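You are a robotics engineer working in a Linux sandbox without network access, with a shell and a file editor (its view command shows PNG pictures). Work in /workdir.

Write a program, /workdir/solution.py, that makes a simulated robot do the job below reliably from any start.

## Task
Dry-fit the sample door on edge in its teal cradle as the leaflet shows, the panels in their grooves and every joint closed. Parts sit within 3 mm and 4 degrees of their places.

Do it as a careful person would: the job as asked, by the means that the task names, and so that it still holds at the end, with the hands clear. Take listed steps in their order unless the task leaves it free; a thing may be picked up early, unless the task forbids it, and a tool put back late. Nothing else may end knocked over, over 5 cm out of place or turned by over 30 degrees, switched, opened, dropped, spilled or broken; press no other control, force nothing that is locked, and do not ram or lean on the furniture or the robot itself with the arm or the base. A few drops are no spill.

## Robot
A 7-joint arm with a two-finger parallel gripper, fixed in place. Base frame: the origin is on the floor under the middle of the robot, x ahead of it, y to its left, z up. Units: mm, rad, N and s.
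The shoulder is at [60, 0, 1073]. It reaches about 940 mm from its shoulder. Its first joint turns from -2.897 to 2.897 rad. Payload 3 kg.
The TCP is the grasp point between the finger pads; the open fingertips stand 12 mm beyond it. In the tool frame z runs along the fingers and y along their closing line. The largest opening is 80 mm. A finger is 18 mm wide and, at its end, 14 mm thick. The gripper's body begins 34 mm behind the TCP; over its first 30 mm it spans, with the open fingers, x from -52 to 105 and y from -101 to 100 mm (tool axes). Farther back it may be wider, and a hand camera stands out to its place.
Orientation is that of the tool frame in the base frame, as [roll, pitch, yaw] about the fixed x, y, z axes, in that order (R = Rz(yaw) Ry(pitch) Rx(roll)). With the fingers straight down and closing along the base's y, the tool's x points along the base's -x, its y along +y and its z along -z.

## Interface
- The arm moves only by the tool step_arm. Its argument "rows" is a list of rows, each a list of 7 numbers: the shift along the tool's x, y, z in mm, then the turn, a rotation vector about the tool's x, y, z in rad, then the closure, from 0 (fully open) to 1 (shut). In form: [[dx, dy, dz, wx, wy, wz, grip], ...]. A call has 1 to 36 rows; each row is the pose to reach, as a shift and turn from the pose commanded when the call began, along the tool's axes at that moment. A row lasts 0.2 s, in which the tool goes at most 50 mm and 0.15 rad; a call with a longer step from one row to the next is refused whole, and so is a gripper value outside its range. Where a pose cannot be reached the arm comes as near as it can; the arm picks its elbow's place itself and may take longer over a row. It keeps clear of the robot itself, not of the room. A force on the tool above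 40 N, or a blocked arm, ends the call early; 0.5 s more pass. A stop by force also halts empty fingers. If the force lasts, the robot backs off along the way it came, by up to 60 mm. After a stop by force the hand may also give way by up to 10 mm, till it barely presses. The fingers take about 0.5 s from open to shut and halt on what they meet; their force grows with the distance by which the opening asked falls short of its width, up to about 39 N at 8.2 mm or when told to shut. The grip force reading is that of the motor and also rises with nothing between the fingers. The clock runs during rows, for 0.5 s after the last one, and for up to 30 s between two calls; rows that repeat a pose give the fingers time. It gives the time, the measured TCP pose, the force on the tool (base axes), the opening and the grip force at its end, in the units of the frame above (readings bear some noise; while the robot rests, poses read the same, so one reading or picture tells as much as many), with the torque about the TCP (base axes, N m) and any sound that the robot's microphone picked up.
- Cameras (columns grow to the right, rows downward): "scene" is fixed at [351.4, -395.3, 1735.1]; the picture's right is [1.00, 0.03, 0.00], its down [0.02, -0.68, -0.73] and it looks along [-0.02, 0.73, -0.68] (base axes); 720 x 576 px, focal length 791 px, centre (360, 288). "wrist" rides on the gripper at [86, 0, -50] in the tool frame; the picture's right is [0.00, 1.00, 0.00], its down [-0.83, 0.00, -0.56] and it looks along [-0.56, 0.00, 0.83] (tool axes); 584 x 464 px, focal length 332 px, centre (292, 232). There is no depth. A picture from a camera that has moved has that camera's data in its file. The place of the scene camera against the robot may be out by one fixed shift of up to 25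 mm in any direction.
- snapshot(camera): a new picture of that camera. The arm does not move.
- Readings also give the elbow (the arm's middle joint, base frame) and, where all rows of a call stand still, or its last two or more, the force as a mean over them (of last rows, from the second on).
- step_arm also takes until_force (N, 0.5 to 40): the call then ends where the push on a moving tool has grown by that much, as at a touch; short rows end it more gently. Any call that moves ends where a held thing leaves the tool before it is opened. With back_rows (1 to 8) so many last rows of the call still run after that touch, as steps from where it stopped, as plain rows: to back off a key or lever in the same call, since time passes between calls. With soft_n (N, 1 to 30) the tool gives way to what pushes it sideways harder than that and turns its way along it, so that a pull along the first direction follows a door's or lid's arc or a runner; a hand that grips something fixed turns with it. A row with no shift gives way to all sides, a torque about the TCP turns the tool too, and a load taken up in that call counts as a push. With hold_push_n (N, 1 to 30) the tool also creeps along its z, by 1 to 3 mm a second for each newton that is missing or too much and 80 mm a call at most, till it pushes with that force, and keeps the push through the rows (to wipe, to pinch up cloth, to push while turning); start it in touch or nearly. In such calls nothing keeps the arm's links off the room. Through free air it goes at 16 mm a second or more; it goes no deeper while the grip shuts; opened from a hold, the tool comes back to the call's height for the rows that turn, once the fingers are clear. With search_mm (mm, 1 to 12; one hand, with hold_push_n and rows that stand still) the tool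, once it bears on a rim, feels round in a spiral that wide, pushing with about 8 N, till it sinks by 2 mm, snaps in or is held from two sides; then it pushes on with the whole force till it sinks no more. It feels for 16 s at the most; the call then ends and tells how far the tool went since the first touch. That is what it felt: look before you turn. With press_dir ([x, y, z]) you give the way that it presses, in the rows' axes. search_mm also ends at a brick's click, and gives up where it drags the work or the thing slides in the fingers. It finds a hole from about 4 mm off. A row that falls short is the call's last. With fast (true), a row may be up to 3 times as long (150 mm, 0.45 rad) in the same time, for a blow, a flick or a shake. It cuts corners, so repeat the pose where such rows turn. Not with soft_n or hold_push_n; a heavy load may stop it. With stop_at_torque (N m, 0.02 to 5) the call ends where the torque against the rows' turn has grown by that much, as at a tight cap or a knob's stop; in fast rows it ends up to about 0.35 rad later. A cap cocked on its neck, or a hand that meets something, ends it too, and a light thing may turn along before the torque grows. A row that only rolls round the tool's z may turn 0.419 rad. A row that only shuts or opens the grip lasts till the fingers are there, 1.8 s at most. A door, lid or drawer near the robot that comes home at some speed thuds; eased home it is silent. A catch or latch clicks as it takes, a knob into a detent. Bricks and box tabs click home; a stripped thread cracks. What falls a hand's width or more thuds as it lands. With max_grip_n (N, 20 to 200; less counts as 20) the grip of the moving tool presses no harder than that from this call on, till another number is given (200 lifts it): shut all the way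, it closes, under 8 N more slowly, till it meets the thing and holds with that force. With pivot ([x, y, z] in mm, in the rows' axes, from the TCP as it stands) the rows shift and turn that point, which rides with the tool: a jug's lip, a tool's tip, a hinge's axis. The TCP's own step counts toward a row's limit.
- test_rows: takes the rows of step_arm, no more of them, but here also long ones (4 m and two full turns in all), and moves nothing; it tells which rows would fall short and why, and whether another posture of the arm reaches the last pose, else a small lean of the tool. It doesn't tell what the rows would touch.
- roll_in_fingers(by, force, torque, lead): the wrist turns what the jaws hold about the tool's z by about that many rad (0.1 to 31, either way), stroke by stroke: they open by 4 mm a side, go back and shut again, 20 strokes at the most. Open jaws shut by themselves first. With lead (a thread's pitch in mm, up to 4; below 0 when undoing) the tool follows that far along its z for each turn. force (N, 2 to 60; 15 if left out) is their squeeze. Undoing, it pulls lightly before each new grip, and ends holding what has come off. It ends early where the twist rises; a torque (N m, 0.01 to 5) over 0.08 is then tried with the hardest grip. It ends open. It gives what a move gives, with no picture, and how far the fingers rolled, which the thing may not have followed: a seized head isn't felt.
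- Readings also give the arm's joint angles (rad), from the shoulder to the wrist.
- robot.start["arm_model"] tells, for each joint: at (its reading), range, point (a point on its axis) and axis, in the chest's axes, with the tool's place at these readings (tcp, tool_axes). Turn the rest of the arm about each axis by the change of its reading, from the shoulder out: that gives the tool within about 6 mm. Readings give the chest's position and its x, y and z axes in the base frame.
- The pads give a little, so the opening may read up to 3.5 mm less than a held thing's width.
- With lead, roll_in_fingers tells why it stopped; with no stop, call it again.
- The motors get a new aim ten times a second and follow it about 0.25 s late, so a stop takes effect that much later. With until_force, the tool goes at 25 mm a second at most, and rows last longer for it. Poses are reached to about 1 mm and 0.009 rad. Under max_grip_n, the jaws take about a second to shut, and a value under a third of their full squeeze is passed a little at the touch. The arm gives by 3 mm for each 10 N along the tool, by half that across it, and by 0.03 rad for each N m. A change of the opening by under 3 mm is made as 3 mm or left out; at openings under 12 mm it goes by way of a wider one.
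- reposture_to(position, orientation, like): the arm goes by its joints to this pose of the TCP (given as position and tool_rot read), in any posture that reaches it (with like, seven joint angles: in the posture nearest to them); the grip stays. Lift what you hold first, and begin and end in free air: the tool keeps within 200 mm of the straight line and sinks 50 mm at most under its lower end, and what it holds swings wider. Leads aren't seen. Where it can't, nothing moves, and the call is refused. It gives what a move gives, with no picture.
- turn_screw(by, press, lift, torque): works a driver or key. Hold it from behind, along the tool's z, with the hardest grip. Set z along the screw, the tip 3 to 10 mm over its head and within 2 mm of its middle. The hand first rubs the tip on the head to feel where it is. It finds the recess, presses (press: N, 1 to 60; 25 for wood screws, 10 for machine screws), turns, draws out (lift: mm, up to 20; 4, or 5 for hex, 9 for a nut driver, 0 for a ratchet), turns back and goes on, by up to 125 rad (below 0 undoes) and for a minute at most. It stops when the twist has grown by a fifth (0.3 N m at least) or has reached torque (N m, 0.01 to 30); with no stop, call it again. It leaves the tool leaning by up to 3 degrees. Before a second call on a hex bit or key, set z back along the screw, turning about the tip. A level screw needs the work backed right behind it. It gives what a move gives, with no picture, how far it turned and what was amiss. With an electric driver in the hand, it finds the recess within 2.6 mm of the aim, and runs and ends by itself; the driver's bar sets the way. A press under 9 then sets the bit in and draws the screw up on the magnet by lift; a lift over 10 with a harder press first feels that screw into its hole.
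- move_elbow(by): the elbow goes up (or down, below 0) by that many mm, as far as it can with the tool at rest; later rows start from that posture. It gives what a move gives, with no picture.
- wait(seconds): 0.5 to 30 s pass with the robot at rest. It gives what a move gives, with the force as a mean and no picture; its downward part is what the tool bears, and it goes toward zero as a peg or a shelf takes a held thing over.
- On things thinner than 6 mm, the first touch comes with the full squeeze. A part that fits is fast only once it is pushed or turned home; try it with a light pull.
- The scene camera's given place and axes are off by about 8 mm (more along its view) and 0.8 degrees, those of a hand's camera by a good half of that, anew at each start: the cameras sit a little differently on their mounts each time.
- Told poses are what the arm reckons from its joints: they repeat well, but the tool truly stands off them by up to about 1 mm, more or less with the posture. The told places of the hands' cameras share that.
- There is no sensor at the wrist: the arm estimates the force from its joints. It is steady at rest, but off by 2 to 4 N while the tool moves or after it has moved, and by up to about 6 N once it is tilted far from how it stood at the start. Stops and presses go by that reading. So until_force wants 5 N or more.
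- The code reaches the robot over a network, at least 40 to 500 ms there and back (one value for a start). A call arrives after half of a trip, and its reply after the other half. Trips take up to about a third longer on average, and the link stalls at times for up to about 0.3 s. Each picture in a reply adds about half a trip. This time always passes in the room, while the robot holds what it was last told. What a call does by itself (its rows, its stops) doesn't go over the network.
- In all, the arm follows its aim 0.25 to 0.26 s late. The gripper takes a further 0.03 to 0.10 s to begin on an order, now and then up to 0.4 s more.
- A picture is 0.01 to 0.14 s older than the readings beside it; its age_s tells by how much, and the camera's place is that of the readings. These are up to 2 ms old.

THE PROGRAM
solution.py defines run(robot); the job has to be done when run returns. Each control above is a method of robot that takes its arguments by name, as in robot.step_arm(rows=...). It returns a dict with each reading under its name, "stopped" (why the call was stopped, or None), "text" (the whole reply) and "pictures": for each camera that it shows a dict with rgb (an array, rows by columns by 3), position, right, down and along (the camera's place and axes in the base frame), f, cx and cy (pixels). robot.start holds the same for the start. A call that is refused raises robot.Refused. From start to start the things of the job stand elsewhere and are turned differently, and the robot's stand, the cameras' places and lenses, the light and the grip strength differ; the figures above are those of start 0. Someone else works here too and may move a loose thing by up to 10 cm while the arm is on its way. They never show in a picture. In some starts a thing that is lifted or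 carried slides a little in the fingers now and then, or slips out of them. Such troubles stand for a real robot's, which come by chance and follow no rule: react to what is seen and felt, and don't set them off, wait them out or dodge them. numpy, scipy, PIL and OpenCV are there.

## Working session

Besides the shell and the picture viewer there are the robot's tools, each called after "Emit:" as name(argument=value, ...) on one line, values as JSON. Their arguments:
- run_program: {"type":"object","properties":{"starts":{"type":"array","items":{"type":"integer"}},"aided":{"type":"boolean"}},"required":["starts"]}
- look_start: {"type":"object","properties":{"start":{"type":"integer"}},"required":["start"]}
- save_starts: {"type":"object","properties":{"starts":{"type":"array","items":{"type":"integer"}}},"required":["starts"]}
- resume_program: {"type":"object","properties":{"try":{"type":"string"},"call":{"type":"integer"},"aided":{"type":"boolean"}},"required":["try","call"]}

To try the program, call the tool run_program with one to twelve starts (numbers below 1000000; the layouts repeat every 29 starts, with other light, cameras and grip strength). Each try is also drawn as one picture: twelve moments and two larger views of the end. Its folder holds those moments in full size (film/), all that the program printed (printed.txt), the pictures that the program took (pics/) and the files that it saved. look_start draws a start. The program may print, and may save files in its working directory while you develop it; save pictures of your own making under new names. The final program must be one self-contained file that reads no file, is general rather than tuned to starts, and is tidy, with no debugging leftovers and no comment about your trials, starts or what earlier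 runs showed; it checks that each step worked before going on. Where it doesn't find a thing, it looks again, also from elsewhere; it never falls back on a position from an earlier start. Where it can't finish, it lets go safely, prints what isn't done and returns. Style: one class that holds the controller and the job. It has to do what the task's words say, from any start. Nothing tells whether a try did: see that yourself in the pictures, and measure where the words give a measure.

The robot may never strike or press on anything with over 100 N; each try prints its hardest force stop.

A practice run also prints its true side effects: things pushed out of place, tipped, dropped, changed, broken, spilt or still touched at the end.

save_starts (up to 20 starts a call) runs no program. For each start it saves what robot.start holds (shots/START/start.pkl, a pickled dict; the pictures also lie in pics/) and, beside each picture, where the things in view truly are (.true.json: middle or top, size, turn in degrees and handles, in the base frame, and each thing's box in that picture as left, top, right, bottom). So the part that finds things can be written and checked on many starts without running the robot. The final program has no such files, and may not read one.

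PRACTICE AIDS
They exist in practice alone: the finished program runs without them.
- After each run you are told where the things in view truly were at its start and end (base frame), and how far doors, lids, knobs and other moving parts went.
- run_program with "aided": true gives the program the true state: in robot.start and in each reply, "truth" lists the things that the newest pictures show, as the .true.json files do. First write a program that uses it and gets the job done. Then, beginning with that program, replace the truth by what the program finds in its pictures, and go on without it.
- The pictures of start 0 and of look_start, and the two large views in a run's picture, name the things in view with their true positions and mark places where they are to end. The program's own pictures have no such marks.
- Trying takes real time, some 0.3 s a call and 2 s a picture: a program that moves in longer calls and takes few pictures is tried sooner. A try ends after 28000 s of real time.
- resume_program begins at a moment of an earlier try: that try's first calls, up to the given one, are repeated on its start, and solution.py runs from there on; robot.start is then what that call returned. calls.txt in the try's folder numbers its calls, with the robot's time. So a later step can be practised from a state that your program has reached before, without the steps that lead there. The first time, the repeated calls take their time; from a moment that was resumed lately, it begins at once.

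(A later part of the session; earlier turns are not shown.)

```bash
cd /workdir; cat > /tmp/t.py <<'E'
import json,pickle,numpy as np,sys,os
for s in range(29):
    if not os.path.exists(f'shots/{s}'): continue
    t=json.load(open(f'shots/{s}/pics/000_scene.true.json'))['things']
    t2=json.load(open(f'shots/{s}/pics/000_wrist.true.json'))['things']
    n0=len(t)
    for x in t2:
        if not any(x['centre']==y['centre'] for y in t): t.append(x)
    d=pickle.load(open(f'shots/{s}/start.pkl','rb'))
    c=[x for x in t if x['name'] in('door cradle','sample door kit board')]
    P=[x for x in t if x['name']=='door panel']
    if c: c=c[0]; cc=np.array(c['centre'][:2]); yaw=c['yaw']
    else:
        yaw=P[0]['yaw']; a=np.radians(yaw);R=np.array([[np.cos(a),np.sin(a)],[-np.sin(a),np.cos(a)]])
        cc=np.mean([p['centre'][:2] for p in P],0)-R.T@[310,-5]
    a=np.radians(yaw);R=np.array([[np.cos(a),np.sin(a)],[-np.sin(a),np.cos(a)]])
    sh=R@(np.array([60,0])-cc)
    print(s,n0,len(t),'*' if c else ' ',np.round(cc),yaw,'shoulder in kit',np.round(sh),'tcp',np.round(d['position']),round(d['tool_rot'][2],2),d['chest position'][2],'cam',np.round(d['pictures']['scene']['position']),d['pictures']['scene']['f'],d['pictures']['wrist']['f'])
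    o=''
    for x in t:
        if x['name'] in('door cradle','sample door kit board'): continue
        p=R@(np.array(x['centre'][:2])-cc)
        o+=f" {x['name'].replace('door ','').replace(' rail','')}({p[0]:.0f},{p[1]:.0f},{x['centre'][2]:.0f};{(x['yaw']-yaw+180)%360-180:.0f},{x['tilt']})"
    print('    ',o, set(tuple(x['size']) for x in t) if s==0 or set(tuple(x['size']) for x in t)-S else '')
    if s==0: S=set(tuple(x['size']) for x in t)
E
python3 /tmp/t.py
```

```text
0 9 9 * [403. 530.] -45.0 shoulder in kit [ 132. -617.] tcp [ 71. 529. 989.] 3.14 1073.2 cam [ 351. -395. 1735.] 791.3 331.6
      stile(-0,-105,754;0,0) stile(0,110,754;0,180) end(-419,-35,741;-12,90) mid(-217,-151,741;-10,90) end(-299,-124,741;119,90) panel(310,-59,796;0,0) panel(310,50,796;0,0) {(320.0, 19.0, 45.0), (45.0, 19.0, 128.0), (880.0, 320.0, 47.0), (370.0, 90.0, 90.0), (110.0, 6.0, 129.0)}
1 9 9 * [438. 566.] -45.0 shoulder in kit [ 133. -668.] tcp [ 197.  409. 1031.] 3.14 1072.9 cam [ 464.   12. 1584.] 741.2 331.6
      stile(27,-133,754;4,0) stile(1,110,754;0,180) end(-264,-116,741;93,90) mid(-181,-115,741;-9,90) end(-301,4,741;89,90) panel(310,-60,796;0,0) panel(310,50,796;0,0) 
2 7 7   [610. 190.] -90.0 shoulder in kit [ 190. -550.] tcp [ 280.  429. 1031.] -3.14 1072.8 cam [ 360. -480. 1385.] 678.2 331.6
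      stile(-68,-121,754;-177,0) stile(0,110,754;0,180) end(-341,-163,741;14,106) mid(-328,78,741;167,90) end(-432,-85,741;41,90) panel(310,-60,796;0,0) panel(310,50,796;0,0) 
3 7 7   [ 460. -403.] -135.0 shoulder in kit [  -3. -568.] tcp [  83. -434. 1030.] -3.14 1073.0 cam [ 641.  202. 1507.] 554.4 331.6
      stile(55,-88,754;-180,0) stile(0,110,754;0,180) end(-211,96,743;-145,92) mid(-243,-185,735;129,80) end(-313,137,741;-38,90) panel(310,-60,796;0,0) panel(310,50,796;0,0) 
4 9 9 * [262. 601.] -45.0 shoulder in kit [ 282. -568.] tcp [ 377.  414. 1072.] 3.14 1073.0 cam [-384.  878. 1418.] 571.4 331.6
      stile(-1,-105,754;0,0) stile(-1,110,754;0,180) end(-259,-120,741;-69,90) mid(-337,-148,741;12,90) end(-53,-172,738;-69,96) panel(310,-61,796;0,0) panel(310,49,796;0,0) 
5 7 7   [610. 190.] -90.0 shoulder in kit [ 190. -550.] tcp [ 356.  432. 1083.] 3.14 1073.0 cam [ 246. -260. 1585.] 631.2 331.6
      stile(-8,-132,754;-159,0) stile(0,110,754;0,180) end(-297,-159,741;-37,90) mid(-377,-6,741;-91,90) end(-242,63,753;12,90) panel(310,-60,796;0,0) panel(310,50,796;0,0) 
6 7 7   [403. 530.] -45.0 shoulder in kit [ 132. -618.] tcp [  64.  391. 1044.] 3.14 1073.1 cam [ 560.  -48. 1571.] 638.4 331.6
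      stile(93,-155,754;-1,0) stile(-0,110,754;0,180) end(-166,-150,741;-20,90) mid(-275,-124,741;-118,90) end(-295,126,741;-50,90) panel(310,-60,796;0,0) panel(310,50,796;0,0) 
7 9 9 * [610. 240.] -90.0 shoulder in kit [ 240. -550.] tcp [493.   2. 987.] -3.14 1073.0 cam [  30.  834. 1343.] 716.2 331.6
      stile(-0,-105,754;0,0) stile(0,110,754;0,180) end(-290,118,741;-93,90) mid(-263,-124,741;-86,90) end(-24,-181,736;-51,100) panel(310,-60,796;0,0) panel(310,50,796;0,0) 
8 9 9 * [438. 424.] -45.0 shoulder in kit [  33. -567.] tcp [236. 344. 988.] 3.14 1073.0 cam [ 666. -470. 1696.] 791.3 331.6
      stile(-0,-105,754;0,0) stile(0,110,754;0,180) end(-262,62,757;38,90) mid(-361,-103,741;92,90) end(-266,141,741;-147,90) panel(310,-59,796;0,0) panel(310,50,796;0,0) 
9 7 7   [660. 190.] -90.0 shoulder in kit [ 190. -600.] tcp [ 485. -213. 1034.] 3.14 1072.9 cam [ -81.  791. 1765.] 791.3 331.6
      stile(-0,-105,754;0,0) stile(0,110,754;0,180) end(-194,105,743;6,88) mid(-339,-170,739;114,84) end(-64,-158,741;-111,90) panel(310,-60,796;0,0) panel(310,50,796;0,0) 
10 9 9 * [368. 566.] -45.0 shoulder in kit [ 182. -618.] tcp [ 211.  406. 1053.] -3.14 1073.0 cam [ 639.  -90. 1390.] 725.6 331.6
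      stile(-0,-106,754;0,0) stile(0,109,754;0,180) end(-391,-105,741;71,90) mid(-88,-175,737;90,90) end(-202,-167,740;-165,74) panel(310,-61,796;0,0) panel(310,49,796;0,0) 
11 7 7   [560. 140.] -90.0 shoulder in kit [ 140. -500.] tcp [ 341.  444. 1087.] -3.14 1073.1 cam [   7. -502. 1846.] 791.3 331.6
      stile(-0,-105,754;0,0) stile(0,110,754;0,180) end(-422,-134,741;-167,90) mid(-339,-147,741;174,90) end(20,-144,741;86,90) panel(310,-60,796;0,0) panel(310,50,796;0,0) 
12 10 10 * [403. 530.] -45.0 shoulder in kit [ 132. -617.] tcp [ 381.  411. 1004.] 3.14 1073.2 cam [ 678. -280. 1782.] 791.3 331.6
      stile(40,-117,754;5,0) stile(0,110,754;0,180) end(-296,-110,741;-95,90) mid(-360,-159,741;-107,90) end(-195,-158,741;-14,90) panel(310,-59,796;0,0) panel(310,50,796;0,0) sample leaflet(-14,274,853;2,0) {(420.0, 193.0, 265.0), (320.0, 19.0, 45.0), (45.0, 19.0, 128.0), (880.0, 320.0, 47.0), (370.0, 90.0, 90.0), (110.0, 6.0, 129.0)}
13 9 9 * [660.  90.] -90.0 shoulder in kit [  90. -600.] tcp [ 414.  253. 1055.] -3.14 1073.2 cam [  50. -406. 1338.] 602.6 331.6
      stile(-24,-114,754;-167,0) stile(0,110,754;0,180) end(-205,115,741;-149,90) mid(-346,11,741;45,90) end(-266,-129,741;-89,90) panel(310,-60,796;0,0) panel(310,50,796;0,0) 
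14 9 9 * [509. 424.] -45.0 shoulder in kit [ -18. -617.] tcp [ 455.  158. 1001.] -3.14 1073.0 cam [-224.  807. 1411.] 524.7 331.6
      stile(-0,-105,754;0,0) stile(0,110,754;0,180) end(-453,-106,739;-154,95) mid(-148,-155,741;105,90) end(-365,124,741;-121,90) panel(310,-59,796;0,0) panel(310,50,796;0,0) 
15 7 7   [660. 240.] -90.0 shoulder in kit [ 240. -600.] tcp [ 498. -125. 1040.] 3.14 1072.8 cam [ 281.  948. 1315.] 624.1 331.6
      stile(57,-142,754;173,0) stile(0,110,754;0,180) end(-152,-183,735;-127,80) mid(-336,-13,741;91,90) end(-276,-149,741;54,90) panel(310,-60,796;0,0) panel(310,50,796;0,0) 
16 10 10 * [368. 495.] -45.0 shoulder in kit [ 132. -568.] tcp [ 208.  515. 1053.] 3.14 1073.2 cam [ 387.  -47. 1593.] 628.9 331.6
      stile(-1,-105,754;0,0) stile(-1,110,754;0,180) end(-351,87,741;28,90) mid(-245,141,741;94,90) end(-373,-95,748;-90,90) panel(310,-61,796;0,0) panel(310,49,796;0,0) sample leaflet(-1,260,853;0,0) {(420.0, 193.0, 265.0), (320.0, 19.0, 45.0), (45.0, 19.0, 128.0), (880.0, 320.0, 47.0), (370.0, 90.0, 90.0), (110.0, 6.0, 129.0)}
17 9 9 * [474. 530.] -45.0 shoulder in kit [  82. -668.] tcp [ 378.  363. 1012.] 3.14 1073.1 cam [ 484. -432. 1724.] 791.3 331.6
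      stile(-72,-153,754;172,0) stile(0,110,754;0,180) end(-428,-145,741;-34,90) mid(-299,-163,741;39,103) end(-346,10,741;-126,90) panel(310,-59,796;0,0) panel(310,49,796;0,0) 
18 7 7   [610. 140.] -90.0 shoulder in kit [ 140. -550.] tcp [ 389. -182. 1072.] 3.14 1073.0 cam [ 139.  782. 1366.] 567.1 331.6
      stile(183,-128,754;165,0) stile(0,110,754;0,180) end(-213,94,741;-118,90) mid(-349,52,741;0,90) end(-335,-150,741;-121,90) panel(310,-60,796;0,0) panel(310,50,796;0,0) 
19 7 7   [710.  90.] -90.0 shoulder in kit [  90. -650.] tcp [ 374. -102. 1041.] -3.14 1073.1 cam [ 395.  639. 1585.] 494.3 331.6
      stile(-29,-148,754;-175,0) stile(0,110,754;0,180) end(-299,127,743;33,87) mid(-389,-136,741;-39,90) end(-392,-67,756;-96,103) panel(310,-60,796;0,0) panel(310,50,796;0,0) 
20 7 7   [403. 601.] -45.0 shoulder in kit [ 182. -668.] tcp [ 433.  200. 1004.] 3.14 1073.0 cam [-537.  571. 1835.] 732.9 331.6
      stile(278,-140,754;15,0) stile(-0,110,754;0,180) end(-405,-150,741;-148,90) mid(-350,-141,741;-145,90) end(-242,-146,741;-68,90) panel(310,-60,796;0,0) panel(310,50,796;0,0) 
21 7 7   [367. 495.] -45.0 shoulder in kit [ 133. -567.] tcp [  49.  370. 1044.] 3.14 1073.0 cam [ 581.  -86. 1528.] 616.7 331.6
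      stile(119,-182,742;-2,0) stile(-0,110,754;0,180) end(-351,65,741;-35,90) mid(-415,-144,741;26,90) end(-263,145,741;173,90) panel(310,-60,796;0,0) panel(310,50,796;0,0) 
22 7 7   [403. 460.] -45.0 shoulder in kit [  82. -568.] tcp [ 446.  127. 1071.] -3.14 1072.9 cam [-222.  431. 1577.] 578.5 331.6
      stile(19,-100,754;171,0) stile(0,110,754;0,180) end(-278,133,741;-176,90) mid(-374,79,741;-5,90) end(-277,-138,741;-62,90) panel(310,-60,796;0,0) panel(310,50,796;0,0) 
23 9 9 * [368. 424.] -45.0 shoulder in kit [  82. -518.] tcp [171. 366. 997.] 3.14 1072.8 cam [-299.  782. 1483.] 505.0 331.6
      stile(36,-104,754;7,0) stile(-1,110,754;0,180) end(-332,105,741;108,90) mid(-425,-125,741;-88,90) end(-423,23,741;5,90) panel(309,-60,796;0,0) panel(310,49,796;0,0) 
24 7 7   [ 636. -368.] -135.0 shoulder in kit [ 147. -668.] tcp [ 223. -369. 1011.] 3.14 1073.0 cam [ 561.  727. 1610.] 791.3 331.6
      stile(29,-97,754;-180,0) stile(0,110,754;0,180) end(-423,-36,741;1,90) mid(-333,-45,753;-51,90) end(-380,-132,741;-64,90) panel(310,-59,796;0,0) panel(310,49,796;0,0) 
25 7 7   [438. 424.] -45.0 shoulder in kit [  32. -568.] tcp [  70.  457. 1065.] -3.14 1073.1 cam [ 320. -358. 1366.] 611.7 331.6
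      stile(-26,-115,754;173,0) stile(-0,110,754;0,180) end(-273,-125,741;-87,90) mid(-417,-125,741;76,90) end(-237,105,741;79,90) panel(310,-60,796;0,0) panel(310,50,796;0,0) 
26 7 7   [710.  40.] -90.0 shoulder in kit [  40. -650.] tcp [ 340.  355. 1054.] -3.14 1073.1 cam [ 304. -584. 1888.] 791.3 331.6
      stile(-64,-150,754;-166,0) stile(0,110,754;0,180) end(-158,-87,741;-99,90) mid(-340,-157,741;-159,90) end(-263,150,741;-152,90) panel(310,-60,796;0,0) panel(310,50,796;0,0) 
27 7 7   [403. 460.] -45.0 shoulder in kit [  82. -568.] tcp [-1.000e+00  3.840e+02  1.064e+03] 3.14 1073.0 cam [ 579. -284. 1333.] 657.3 331.6
      stile(-21,-137,754;20,0) stile(0,110,754;0,180) end(-304,135,741;121,90) mid(-353,-113,741;86,90) end(-246,-166,740;-166,74) panel(310,-60,796;0,0) panel(310,50,796;0,0) 
28 10 10 * [403. 460.] -45.0 shoulder in kit [  83. -568.] tcp [393. 284. 982.] 3.14 1073.1 cam [-341.  774. 1357.] 550.5 331.6
      stile(-81,-152,754;-13,0) stile(1,110,754;0,180) end(-274,141,741;-149,90) mid(-373,-126,741;-109,90) end(-260,-64,753;113,90) panel(310,-60,796;0,0) panel(310,50,796;0,0) sample leaflet(1,260,853;0,0) {(420.0, 193.0, 265.0), (320.0, 19.0, 45.0), (45.0, 19.0, 128.0), (880.0, 320.0, 47.0), (370.0, 90.0, 90.0), (110.0, 6.0, 129.0)}
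```

Emit:
save_starts(starts=[29,30,31,48,77,1000,1001,1002])

```text
shots/29: start.pkl, pics/000_scene.true.json, pics/000_wrist.true.json
shots/30: start.pkl, pics/000_scene.true.json, pics/000_wrist.true.json
shots/31: start.pkl, pics/000_scene.true.json, pics/000_wrist.true.json
shots/48: start.pkl, pics/000_scene.true.json, pics/000_wrist.true.json
shots/77: start.pkl, pics/000_scene.true.json, pics/000_wrist.true.json
shots/1000: start.pkl, pics/000_scene.true.json, pics/000_wrist.true.json
shots/1001: start.pkl, pics/000_scene.true.json, pics/000_wrist.true.json
shots/1002: start.pkl, pics/000_scene.true.json, pics/000_wrist.true.json
```

```bash
cd /workdir; sed -i 's/for s in range(29)/for s in [0]+[int(a) for a in sys.argv[1:]]/' /tmp/t.py; cp /tmp/t.py tools_truth.py; python3 /tmp/t.py 29 1 30 2 31 19 48 77 14 1000
```

```text
0 9 9 * [403. 530.] -45.0 shoulder in kit [ 132. -617.] tcp [ 71. 529. 989.] 3.14 1073.2 cam [ 351. -395. 1735.] 791.3 331.6
      stile(-0,-105,754;0,0) stile(0,110,754;0,180) end(-419,-35,741;-12,90) mid(-217,-151,741;-10,90) end(-299,-124,741;119,90) panel(310,-59,796;0,0) panel(310,50,796;0,0) {(320.0, 19.0, 45.0), (45.0, 19.0, 128.0), (880.0, 320.0, 47.0), (370.0, 90.0, 90.0), (110.0, 6.0, 129.0)}
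29 9 9 * [403. 530.] -45.0 shoulder in kit [ 132. -617.] tcp [ 420.  244. 1076.] -3.14 1073.1 cam [-372.  664. 1420.] 585.9 331.6
      stile(-0,-105,754;0,0) stile(0,110,754;0,180) end(-419,-35,741;-12,90) mid(-217,-151,741;-10,90) end(-299,-124,741;119,90) panel(310,-59,796;0,0) panel(310,50,796;0,0) 
1 9 9 * [438. 566.] -45.0 shoulder in kit [ 133. -668.] tcp [ 197.  409. 1031.] 3.14 1072.9 cam [ 464.   12. 1584.] 741.2 331.6
      stile(27,-133,754;4,0) stile(1,110,754;0,180) end(-264,-116,741;93,90) mid(-181,-115,741;-9,90) end(-301,4,741;89,90) panel(310,-60,796;0,0) panel(310,50,796;0,0) 
30 9 9 * [438. 566.] -45.0 shoulder in kit [ 133. -668.] tcp [ 155.  418. 1008.] -3.14 1072.9 cam [-252.  801. 1375.] 603.0 331.6
      stile(27,-133,754;4,0) stile(1,110,754;0,180) end(-264,-116,741;93,90) mid(-181,-115,741;-9,90) end(-301,4,741;89,90) panel(310,-60,796;0,0) panel(310,50,796;0,0) 
2 7 7   [610. 190.] -90.0 shoulder in kit [ 190. -550.] tcp [ 280.  429. 1031.] -3.14 1072.8 cam [ 360. -480. 1385.] 678.2 331.6
      stile(-68,-121,754;-177,0) stile(0,110,754;0,180) end(-341,-163,741;14,106) mid(-328,78,741;167,90) end(-432,-85,741;41,90) panel(310,-60,796;0,0) panel(310,50,796;0,0) 
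31 7 7   [610. 190.] -90.0 shoulder in kit [ 190. -550.] tcp [ 343.  442. 1038.] 3.14 1073.1 cam [ 256. -510. 1852.] 791.3 331.6
      stile(-68,-121,754;-177,0) stile(0,110,754;0,180) end(-341,-163,741;14,106) mid(-328,78,741;167,90) end(-432,-85,741;41,90) panel(310,-60,796;0,0) panel(310,50,796;0,0) 
19 7 7   [710.  90.] -90.0 shoulder in kit [  90. -650.] tcp [ 374. -102. 1041.] -3.14 1073.1 cam [ 395.  639. 1585.] 494.3 331.6
      stile(-29,-148,754;-175,0) stile(0,110,754;0,180) end(-299,127,743;33,87) mid(-389,-136,741;-39,90) end(-392,-67,756;-96,103) panel(310,-60,796;0,0) panel(310,50,796;0,0) 
48 9 9 * [710.  90.] -90.0 shoulder in kit [  90. -650.] tcp [ 486.   88. 1005.] -3.14 1073.1 cam [ 342.  784. 1421.] 530.0 331.6
      stile(-29,-148,754;-175,0) stile(0,110,754;0,180) end(-300,127,743;33,87) mid(-389,-136,741;-38,90) end(-392,-67,756;-96,103) panel(310,-60,796;0,0) panel(310,50,796;0,0) 
77 7 7   [710.  90.] -90.0 shoulder in kit [  90. -650.] tcp [ 437. -114. 1060.] 3.14 1072.9 cam [ 379.  597. 1609.] 496.8 331.6
      stile(-29,-148,754;-175,0) stile(0,110,754;0,180) end(-299,127,743;33,87) mid(-389,-136,741;-39,90) end(-392,-67,756;-96,103) panel(310,-60,796;0,0) panel(310,50,796;0,0) 
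14 9 9 * [509. 424.] -45.0 shoulder in kit [ -18. -617.] tcp [ 455.  158. 1001.] -3.14 1073.0 cam [-224.  807. 1411.] 524.7 331.6
      stile(-0,-105,754;0,0) stile(0,110,754;0,180) end(-453,-106,739;-154,95) mid(-148,-155,741;105,90) end(-365,124,741;-121,90) panel(310,-59,796;0,0) panel(310,50,796;0,0) 
1000 9 9 * [509. 424.] -45.0 shoulder in kit [ -18. -617.] tcp [ 250.  487. 1022.] 3.14 1073.1 cam [ 406. -346. 1384.] 573.7 331.6
      stile(-0,-105,754;0,0) stile(0,110,754;0,180) end(-453,-106,739;-154,95) mid(-148,-155,741;105,90) end(-365,124,741;-121,90) panel(310,-59,796;0,0) panel(310,50,796;0,0) 
```

```bash
cd /workdir; mkdir -p dev; cat > dev/base.py <<'E'
import numpy as np, pickle, cv2
from scipy.spatial.transform import Rotation as Rot

def rotv(v): return Rot.from_rotvec(v).as_matrix()
def Rz(a): return rotv([0,0,a])
def Ry(a): return rotv([0,a,0])
def Rx(a): return rotv([a,0,0])
DOWN=np.diag([-1.,1,-1])
class B:
    def __init__(s,robot):
        s.r=robot; s.last=robot.start; s.sync(); s.grip=0.; s.shots=[]
    def meas(s):
        return np.array(s.last['position'],float),Rot.from_euler('xyz',s.last['tool_rot']).as_matrix()
    def sync(s): s.p,s.R=s.meas()
    def rows(s,way,step=50,ang=.15,grip=None):
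        rows=[];p0,R0=s.p,s.R
        if grip is not None: s.grip=grip
        for p,R in way:
            p=np.array(p,float)
            w=Rot.from_matrix(R0.T@R).as_rotvec()
            n=max(1,int(np.ceil(max(np.linalg.norm(p-p0)/(step*.98),np.linalg.norm(w)/(ang*.98)))))
            for i in range(1,n+1):
                rows.append((p0+(p-p0)*i/n,R0@rotv(w*i/n)))
            p0,R0=p,R
        return rows
    def go(s,way,step=50,ang=.15,grip=None,**k):
        P=s.rows(way,step,ang,grip)
        while P:
            c,P=P[:36],P[36:]
            rows=[[*map(float,s.R.T@(p-s.p)),*map(float,Rot.from_matrix(s.R.T@R).as_rotvec()),float(s.grip)] for p,R in c]
            s.last=s.r.step_arm(rows=rows,**k)
            s.p,s.R=c[-1]
            mp,mR=s.meas()
            print('go',np.round(s.p,1),'err',np.round(mp-s.p,2),np.round(Rot.from_matrix(mR@s.R.T).as_rotvec(),4),'F',s.last['force'],'gap',s.last['finger_gap'],s.last['stopped'],'q',s.last['joint angles'],list(s.last.get('pictures',{})))
            if s.last['stopped']:
                print(s.last['text']); s.sync(); break
        return s.last
    def snap(s,cam='wrist'):
        r=s.r.snapshot(camera=cam)
        d=dict(r['pictures'][cam]); d['tcp']=s.meas(); d['truth']=r.get('truth'); d['cam']=cam
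        s.shots.append(d); return r
    def save(s,name='shots.pkl'): pickle.dump(s.shots,open(name,'wb'))
CAM_P=np.array([86.,0,-50]); CAM_A=np.arctan2(.5614,.8276)
E
cat > dev/ex1.py <<'E'
def run(robot):
    b=B(robot)
    print(robot.start.keys()); 
    K=Rz(np.radians(-45)); O=np.array([403.,530,732])
    def view(target,dist,head,pitch):
        # head: direction the camera looks in kit frame; pitch: angle from vertical
        R=K@Rz(np.radians(head))@Ry(-(np.radians(pitch)-CAM_A))@DOWN
        along=R@np.array([-np.sin(CAM_A),0,np.cos(CAM_A)])
        c=O+K@np.array(target,float)-along*dist
        p=c-R@CAM_P
        r=b.go([(p,R)])
        r=b.snap()
        return r
    r=view([0,0,0],400,90,34)
    print(r['text'], r.keys())
    view([-250,-50,0],330,90,34)
    view([-250,-50,0],330,90,15)
    view([-150,0,30],220,90,30)
    view([-120,-105,45],150,90,20)
    view([-217,-151,10],170,90,34)
    view([-217,-151,10],170,10,45)
    view([-217,-151,10],170,170,45)
    view([-299,-124,10],170,170,45)
    view([-299,-124,10],170,90,45)
    view([-299,-124,10],170,30,45)
    view([0,0,0],400,90,34)
    view([0,-105,45],150,90,10)
    view([150,0,30],220,90,10)
    view([150,0,30],300,90,34)
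    view([310,0,60],280,90,40)
    view([310,0,60],280,10,40)
    view([0,230,130],330,90,55)
    b.snap('scene')
    b.save()
E
cat dev/base.py dev/ex1.py > solution.py
```

```text
(no output)
```

Emit:
run_program(starts=[0], aided=true)

```text
start 0: the program ran to its end; ended at 51 s after 37 calls; force stops 0; side effects: none; picture: runs/005_start0/film.png
truly, at the start (base frame, mm): door stile middle [329.0, 456.0, 754.0], turned -45.0 degrees; door stile middle [481.0, 608.0, 754.0], turned -45.0 degrees; end rail middle [82.0, 802.0, 741.0], turned -57.0 degrees; mid rail middle [143.0, 577.0, 741.0], turned -55.0 degrees; end rail middle [104.0, 654.0, 741.0], turned 74.0 degrees; door panel middle [580.0, 269.0, 796.0], turned -45.0 degrees; door panel middle [658.0, 346.0, 796.0], turned -45.0 degrees; door cradle middle [403.0, 530.0, 777.0], turned -45.0 degrees; sample door kit board middle [403.0, 530.0, 743.0], turned -45.0 degrees
truly, at the end (base frame, mm): door stile middle [329.0, 456.0, 754.0], turned -45.0 degrees; door stile middle [481.0, 608.0, 754.0], turned -45.0 degrees; end rail middle [82.0, 802.0, 741.0], turned -57.0 degrees; mid rail middle [143.0, 577.0, 741.0], turned -55.0 degrees; end rail middle [104.0, 654.0, 741.0], turned 74.0 degrees; door panel middle [580.0, 269.0, 796.0], turned -45.0 degrees; door panel middle [658.0, 346.0, 796.0], turned -45.0 degrees; door cradle middle [403.0, 530.0, 777.0], turned -45.0 degrees; sample door kit board middle [403.0, 530.0, 743.0], turned -45.0 degrees; sample door leaflet middle [583.0, 741.0, 853.0], turned -41.0 degrees
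1] gap 80.0 None q [1.37, 0.637, -0.033, 1.356, 0.195, 1.435, 0.496] []
go [277.2 616.4 896.4] err [-0.24 -0.08  0.17] [0.     0.0008 0.0012] F [2.8, -1.5, -0.3] gap 80.0 None q [1.34, 0.555, -0.129, 1.735, 0.126, 0.925, 0.361] []
go [257.9 554.7 848.4] err [-1.15  0.45  0.05] [ 0.0011 -0.0003  0.003 ] F [-0.5, -0.9, 0.1] gap 80.0 None q [1.29, 0.541, -0.091, 1.876, 0.178, 0.96, 0.298] []
go [136.3 570.2 832.7] err [-0.48 -0.17 -0.01] [ 0.0014 -0.0023 -0.0038] F [1.2, -1.1, 0.0] gap 80.0 None q [1.553, 0.457, -0.11, 2.126, 0.093, 0.564, 0.593] []
go [121.2 591.8 829.3] err [ 0.19 -0.27  0.11] [ 0.0021  0.0002 -0.0054] F [-0.4, -0.6, -1.4] gap 80.0 None q [2.011, 0.614, -0.529, 1.963, 0.204, 0.749, 2.007] []
go [157.9 555.1 829.3] err [-0.69  0.4  -0.19] [-0.0002 -0.0021  0.0046] F [1.1, -2.2, -1.4] gap 80.0 None q [1.004, 0.447, 0.36, 2.258, -0.031, 0.337, -0.838] []
go [119.  632.2 829.3] err [-0.5   1.23 -0.09] [-0.0016 -0.0018 -0.0002] F [1.8, -1.6, 0.0] gap 80.0 None q [1.154, 0.592, 0.311, 1.99, -0.096, 0.45, -0.696] []
go [ 85.3 635.1 829.3] err [-0.07  0.28  0.11] [ 0.0022  0.0027 -0.0011] F [1.7, 0.6, -0.6] gap 80.0 None q [1.796, 0.583, -0.251, 1.988, 0.009, 0.452, 0.803] []
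go [ 78.5 660.6 829.3] err [-0.16 -0.36 -0.89] [ 0.0008 -0.003  -0.0045] F [0.8, -0.9, -2.0] gap 80.0 None q [1.986, 0.747, -0.461, 1.717, 0.175, 0.801, 1.768] []
go [ 305.6  432.6 1013.4] err [-0.65  0.65  0.01] [ 0.003  -0.0007 -0.0018] F [2.2, -1.4, -0.5] gap 80.0 None q [1.635, -0.094, -0.572, 2.32, -0.065, 0.901, 0.319] []
go [351.4 478.4 843.9] err [0.04 0.34 0.49] [0.0054 0.0018 0.0029] F [1.1, -2.8, -0.3] gap 80.0 None q [1.45, 0.642, -0.51, 1.808, 0.398, 1.218, -0.049] []
go [523.1 437.9 897.8] err [-0.78  1.36 -0.05] [0.0054 0.0018 0.0029] F [2.2, -0.9, -2.3] gap 80.0 None q [1.178, 0.817, -0.579, 1.388, 0.367, 1.484, -0.237] []
go [451.2 366.  960.5] err [ 0.54  0.87 -0.08] [ 0.0044 -0.0021  0.0002] F [0.4, -0.5, 0.8] gap 80.0 None q [1.497, 0.152, -0.752, 2.236, 0.147, 0.799, -0.138] []
go [559.  247.6 965.5] err [ 0.36  0.37 -0.82] [0.0067 0.0012 0.0008] F [1.2, 0.4, -1.2] gap 80.0 None q [1.246, 0.178, -0.799, 2.231, 0.258, 0.703, -0.515] []
go [549.  362.  965.5] err [ 0.17  0.46 -0.62] [ 0.0008 -0.0017 -0.0016] F [1.4, -0.6, -1.6] gap 80.0 None q [1.564, 0.48, -0.979, 1.976, 0.386, 0.887, 1.014] []
go [ 443.9  570.9 1035.2] err [ 0.2   0.1  -0.26] [-0.0004  0.0009  0.0003] F [1.6, -1.2, 0.1] gap 80.0 None q [1.611, 0.374, -0.674, 1.878, 0.257, 0.621, 0.045] []
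```

```bash
cd /workdir; ls runs/005_start0 runs/005_start0/pics | head -40; head -30 runs/005_start0/printed.txt | cut -c1-300; cat > dev/mont.py <<'E'
import pickle,cv2,numpy as np,sys
def mont(ims,cols,name,scale=1):
    ims=[cv2.resize(i,None,fx=scale,fy=scale,interpolation=cv2.INTER_CUBIC if scale>1 else cv2.INTER_AREA) for i in ims]
    h=max(i.shape[0] for i in ims);w=max(i.shape[1] for i in ims)
    rows=-(-len(ims)//cols)
    o=np.zeros((rows*h,cols*w,3),np.uint8)
    for k,i in enumerate(ims): o[k//cols*h:k//cols*h+i.shape[0],k%cols*w:k%cols*w+i.shape[1]]=i
    cv2.imwrite(name,o[:,:,::-1])
if __name__=='__main__':
    S=pickle.load(open(sys.argv[1],'rb'))
    mont([S[int(i)]['rgb'] for i in sys.argv[2].split(',')],int(sys.argv[3]),'v/m.png',float(sys.argv[4]))
E
python3 dev/mont.py runs/005_start0/shots.pkl 0,1,3,4,5,6 3 1
```

```text
runs/005_start0:
calls.txt
film
film.png
pics
printed.txt
shots.pkl
solution.py

runs/005_start0/pics:
000_scene.json
000_scene.png
000_wrist.json
000_wrist.png
002_wrist.json
002_wrist.png
005_wrist.json
005_wrist.png
007_wrist.json
007_wrist.png
009_wrist.json
009_wrist.png
012_wrist.json
012_wrist.png
014_wrist.json
014_wrist.png
016_wrist.json
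016_wrist.png
019_wrist.json
019_wrist.png
022_wrist.json
022_wrist.png
024_wrist.json
024_wrist.png
027_wrist.json
027_wrist.png
029_wrist.json
029_wrist.png
032_wrist.json
032_wrist.png
dict_keys(['stopped', 'text', 'time_s', 'position', 'tool_rot', 'force', 'torque', 'finger_gap', 'grip_force', 'joint angles', 'elbow', 'chest position', 'chest axes', 'truth', 'pictures', 'arm_model'])
go [ 305.6  432.6 1013.4] err [-1.05  0.55 -0.39] [0.0044 0.0007 0.0012] F [1.0, 0.1, -0.8] gap 80.0 None q [1.278, -0.08, -0.22, 2.321, -0.017, 0.899, 0.283] []
taken dict_keys(['stopped', 'text', 'taken', 'truth', 'pictures'])
go [121.1 601.7 955.4] err [ 1.1  -0.15  0.14] [0.0016 0.0007 0.0002] F [0.7, -0.6, -1.9] gap 80.0 None q [1.531, 0.3, -0.068, 1.983, 0.03, 0.859, 0.661] []
go [176.3 656.9 975.3] err [-0.82  0.13 -0.51] [0.0053 0.0022 0.0034] F [2.1, -1.4, -1.1] gap 80.0 None q [1.37, 0.637, -0.033, 1.356, 0.195, 1.435, 0.496] []
go [277.2 616.4 896.4] err [-0.24 -0.08  0.17] [0.     0.0008 0.0012] F [2.8, -1.5, -0.3] gap 80.0 None q [1.34, 0.555, -0.129, 1.735, 0.126, 0.925, 0.361] []
go [257.9 554.7 848.4] err [-1.15  0.45  0.05] [ 0.0011 -0.0003  0.003 ] F [-0.5, -0.9, 0.1] gap 80.0 None q [1.29, 0.541, -0.091, 1.876, 0.178, 0.96, 0.298] []
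go [136.3 570.2 832.7] err [-0.48 -0.17 -0.01] [ 0.0014 -0.0023 -0.0038] F [1.2, -1.1, 0.0] gap 80.0 None q [1.553, 0.457, -0.11, 2.126, 0.093, 0.564, 0.593] []
go [121.2 591.8 829.3] err [ 0.19 -0.27  0.11] [ 0.0021  0.0002 -0.0054] F [-0.4, -0.6, -1.4] gap 80.0 None q [2.011, 0.614, -0.529, 1.963, 0.204, 0.749, 2.007] []
go [157.9 555.1 829.3] err [-0.69  0.4  -0.19] [-0.0002 -0.0021  0.0046] F [1.1, -2.2, -1.4] gap 80.0 None q [1.004, 0.447, 0.36, 2.258, -0.031, 0.337, -0.838] []
go [119.  632.2 829.3] err [-0.5   1.23 -0.09] [-0.0016 -0.0018 -0.0002] F [1.8, -1.6, 0.0] gap 80.0 None q [1.154, 0.592, 0.311, 1.99, -0.096, 0.45, -0.696] []
go [ 85.3 635.1 829.3] err [-0.07  0.28  0.11] [ 0.0022  0.0027 -0.0011] F [1.7, 0.6, -0.6] gap 80.0 None q [1.796, 0.583, -0.251, 1.988, 0.009, 0.452, 0.803] []
go [ 78.5 660.6 829.3] err [-0.16 -0.36 -0.89] [ 0.0008 -0.003  -0.0045] F [0.8, -0.9, -2.0] gap 80.0 None q [1.986, 0.747, -0.461, 1.717, 0.175, 0.801, 1.768] []
go [ 305.6  432.6 1013.4] err [-0.65  0.65  0.01] [ 0.003  -0.0007 -0.0018] F [2.2, -1.4, -0.5] gap 80.0 None q [1.635, -0.094, -0.572, 2.32, -0.065, 0.901, 0.319] []
go [351.4 478.4 843.9] err [0.04 0.34 0.49] [0.0054 0.0018 0.0029] F [1.1, -2.8, -0.3] gap 80.0 None q [1.45, 0.642, -0.51, 1.808, 0.398, 1.218, -0.049] []
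go [523.1 437.9 897.8] err [-0.78  1.36 -0.05] [0.0054 0.0018 0.0029] F [2.2, -0.9, -2.3] gap 80.0 None q [1.178, 0.817, -0.579, 1.388, 0.367, 1.484, -0.237] []
go [451.2 366.  960.5] err [ 0.54  0.87 -0.08] [ 0.0044 -0.0021  0.0002] F [0.4, -0.5, 0.8] gap 80.0 None q [1.497, 0.152, -0.752, 2.236, 0.147, 0.799, -0.138] []
go [559.  247.6 965.5] err [ 0.36  0.37 -0.82] [0.0067 0.0012 0.0008] F [1.2, 0.4, -1.2] gap 80.0 None q [1.246, 0.178, -0.799, 2.231, 0.258, 0.703, -0.515] []
go [549.  362.  965.5] err [ 0.17  0.46 -0.62] [ 0.0008 -0.0017 -0.0016] F [1.4, -0.6, -1.6] gap 80.0 None q [1.564, 0.48, -0.979, 1.976, 0.386, 0.887, 1.014] []
go [ 443.9  570.9 1035.2] err [ 0.2   0.1  -0.26] [-0.0004  0.0009  0.0003] F [1.6, -1.2, 0.1] gap 80.0 None q [1.611, 0.374, -0.674, 1.878, 0.257, 0.621, 0.045] []
```

View /workdir/v/m.png

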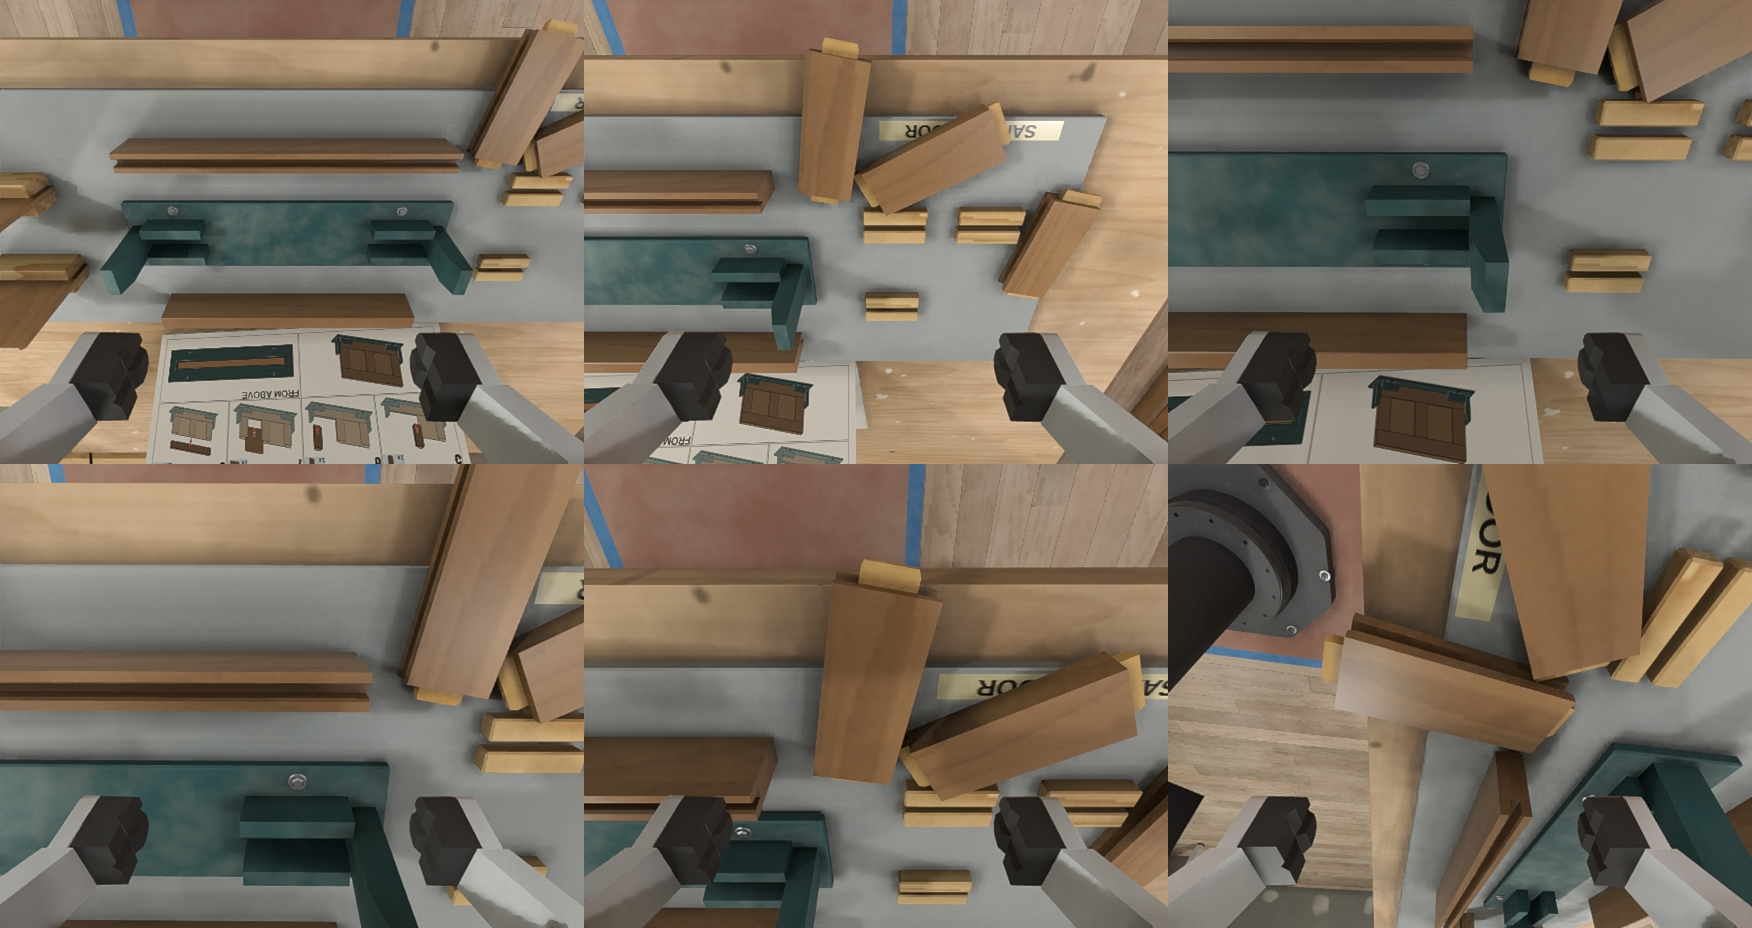

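```bash
cd /workdir; python3 dev/mont.py runs/005_start0/shots.pkl 7,8,9,10 2 1.6
```

```text
(no output)
```

View /workdir/v/m.png

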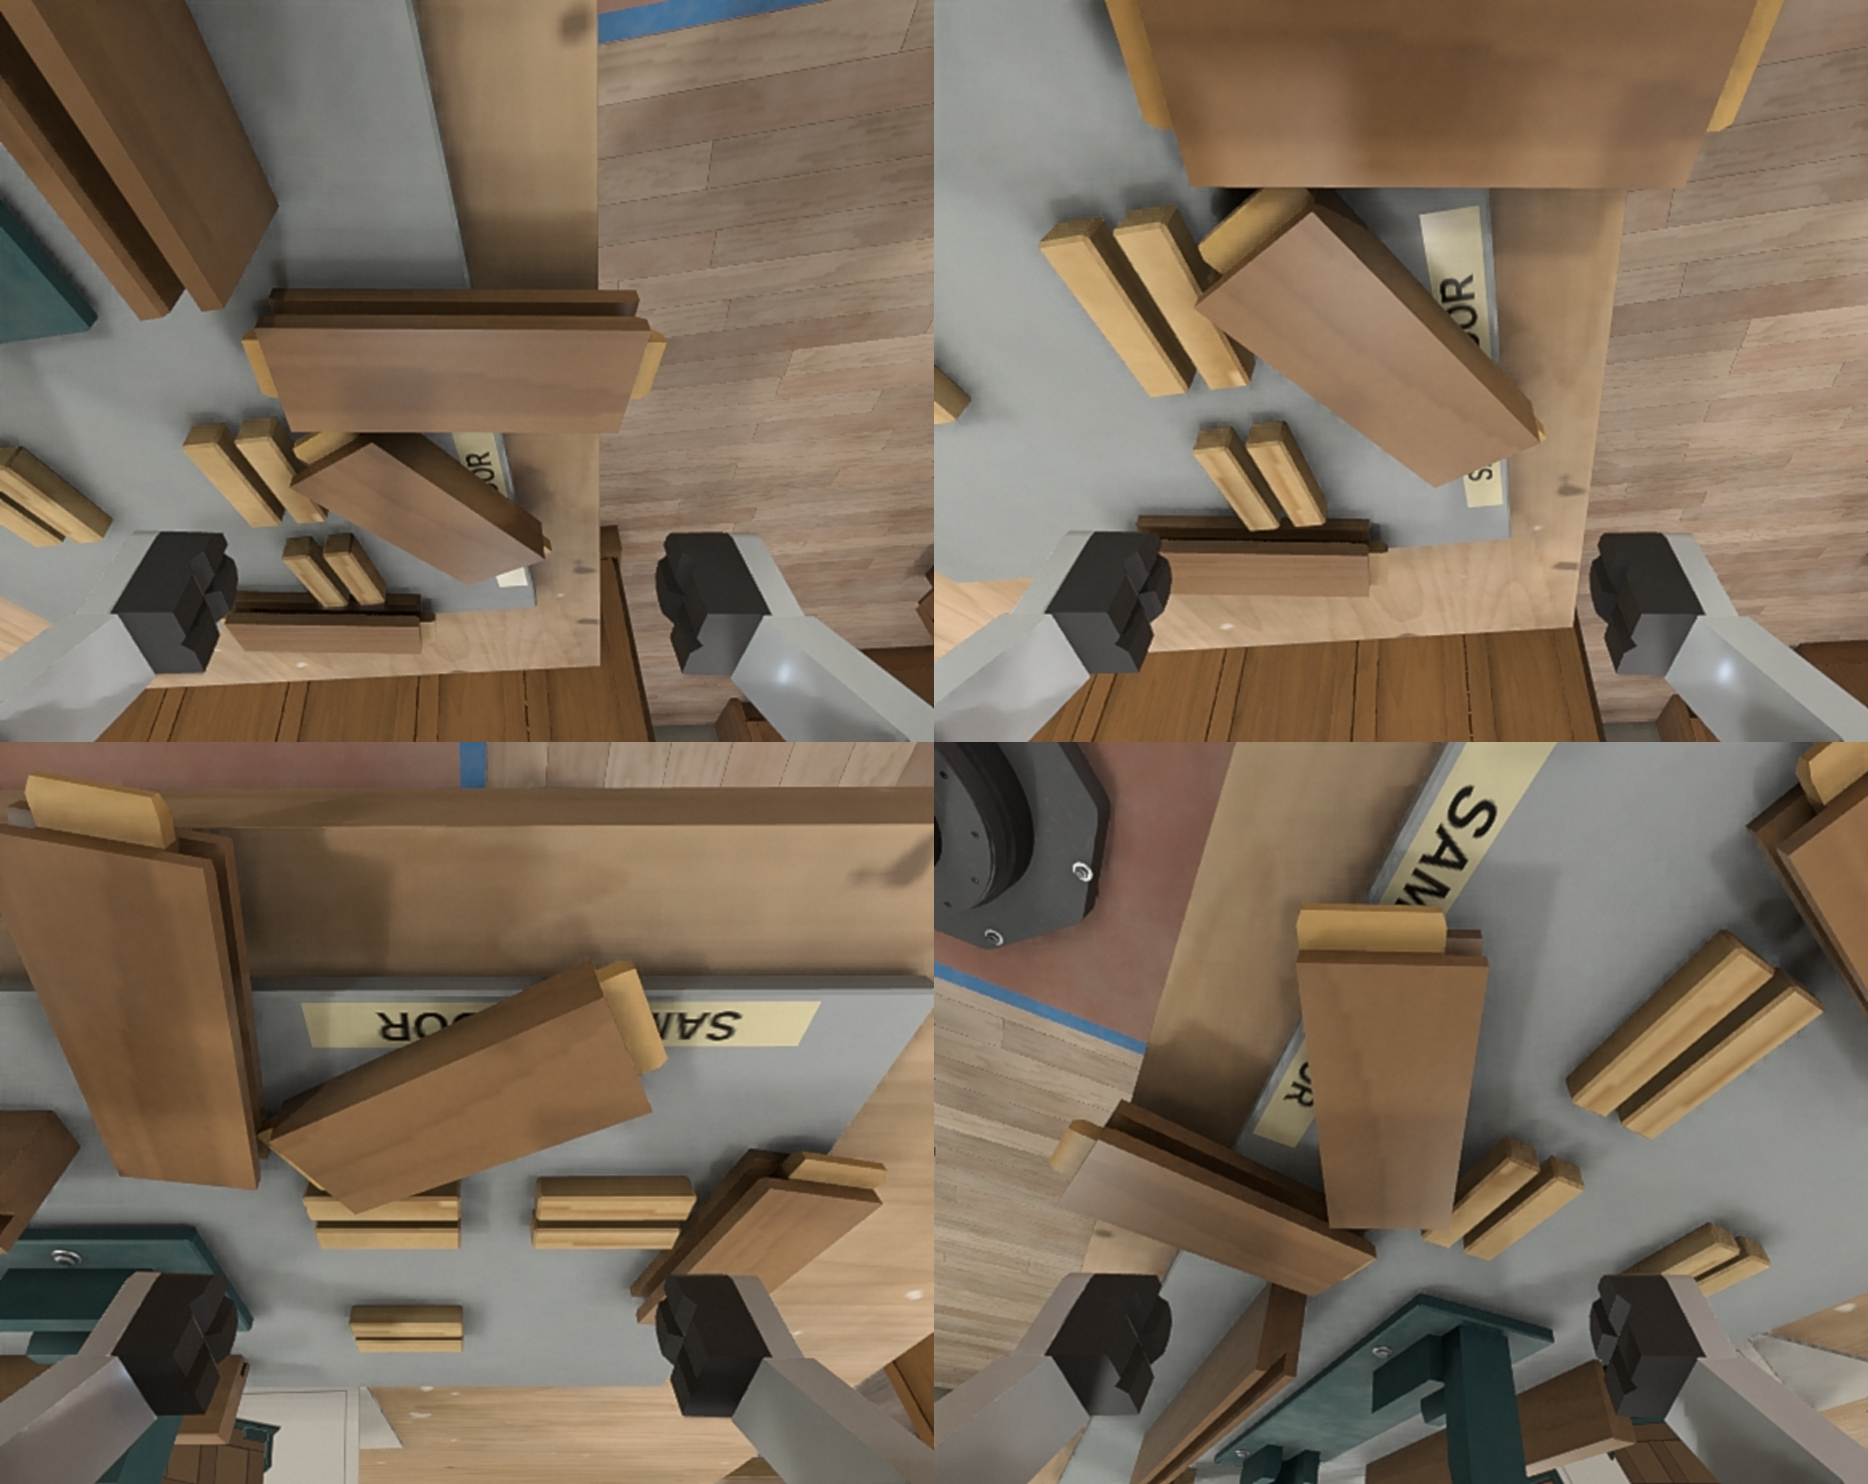

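```bash
cd /workdir; python3 dev/mont.py runs/005_start0/shots.pkl 12,13,15,16 2 1.4;  python3 -c "
import pickle,cv2
S=pickle.load(open('runs/005_start0/shots.pkl','rb'))
cv2.imwrite('v/leaf.png',cv2.resize(S[17]['rgb'][::-1,::-1,::-1][40:400,40:560],None,fx=2.5,fy=2.5,interpolation=cv2.INTER_CUBIC))"
```

```text
(no output)
```

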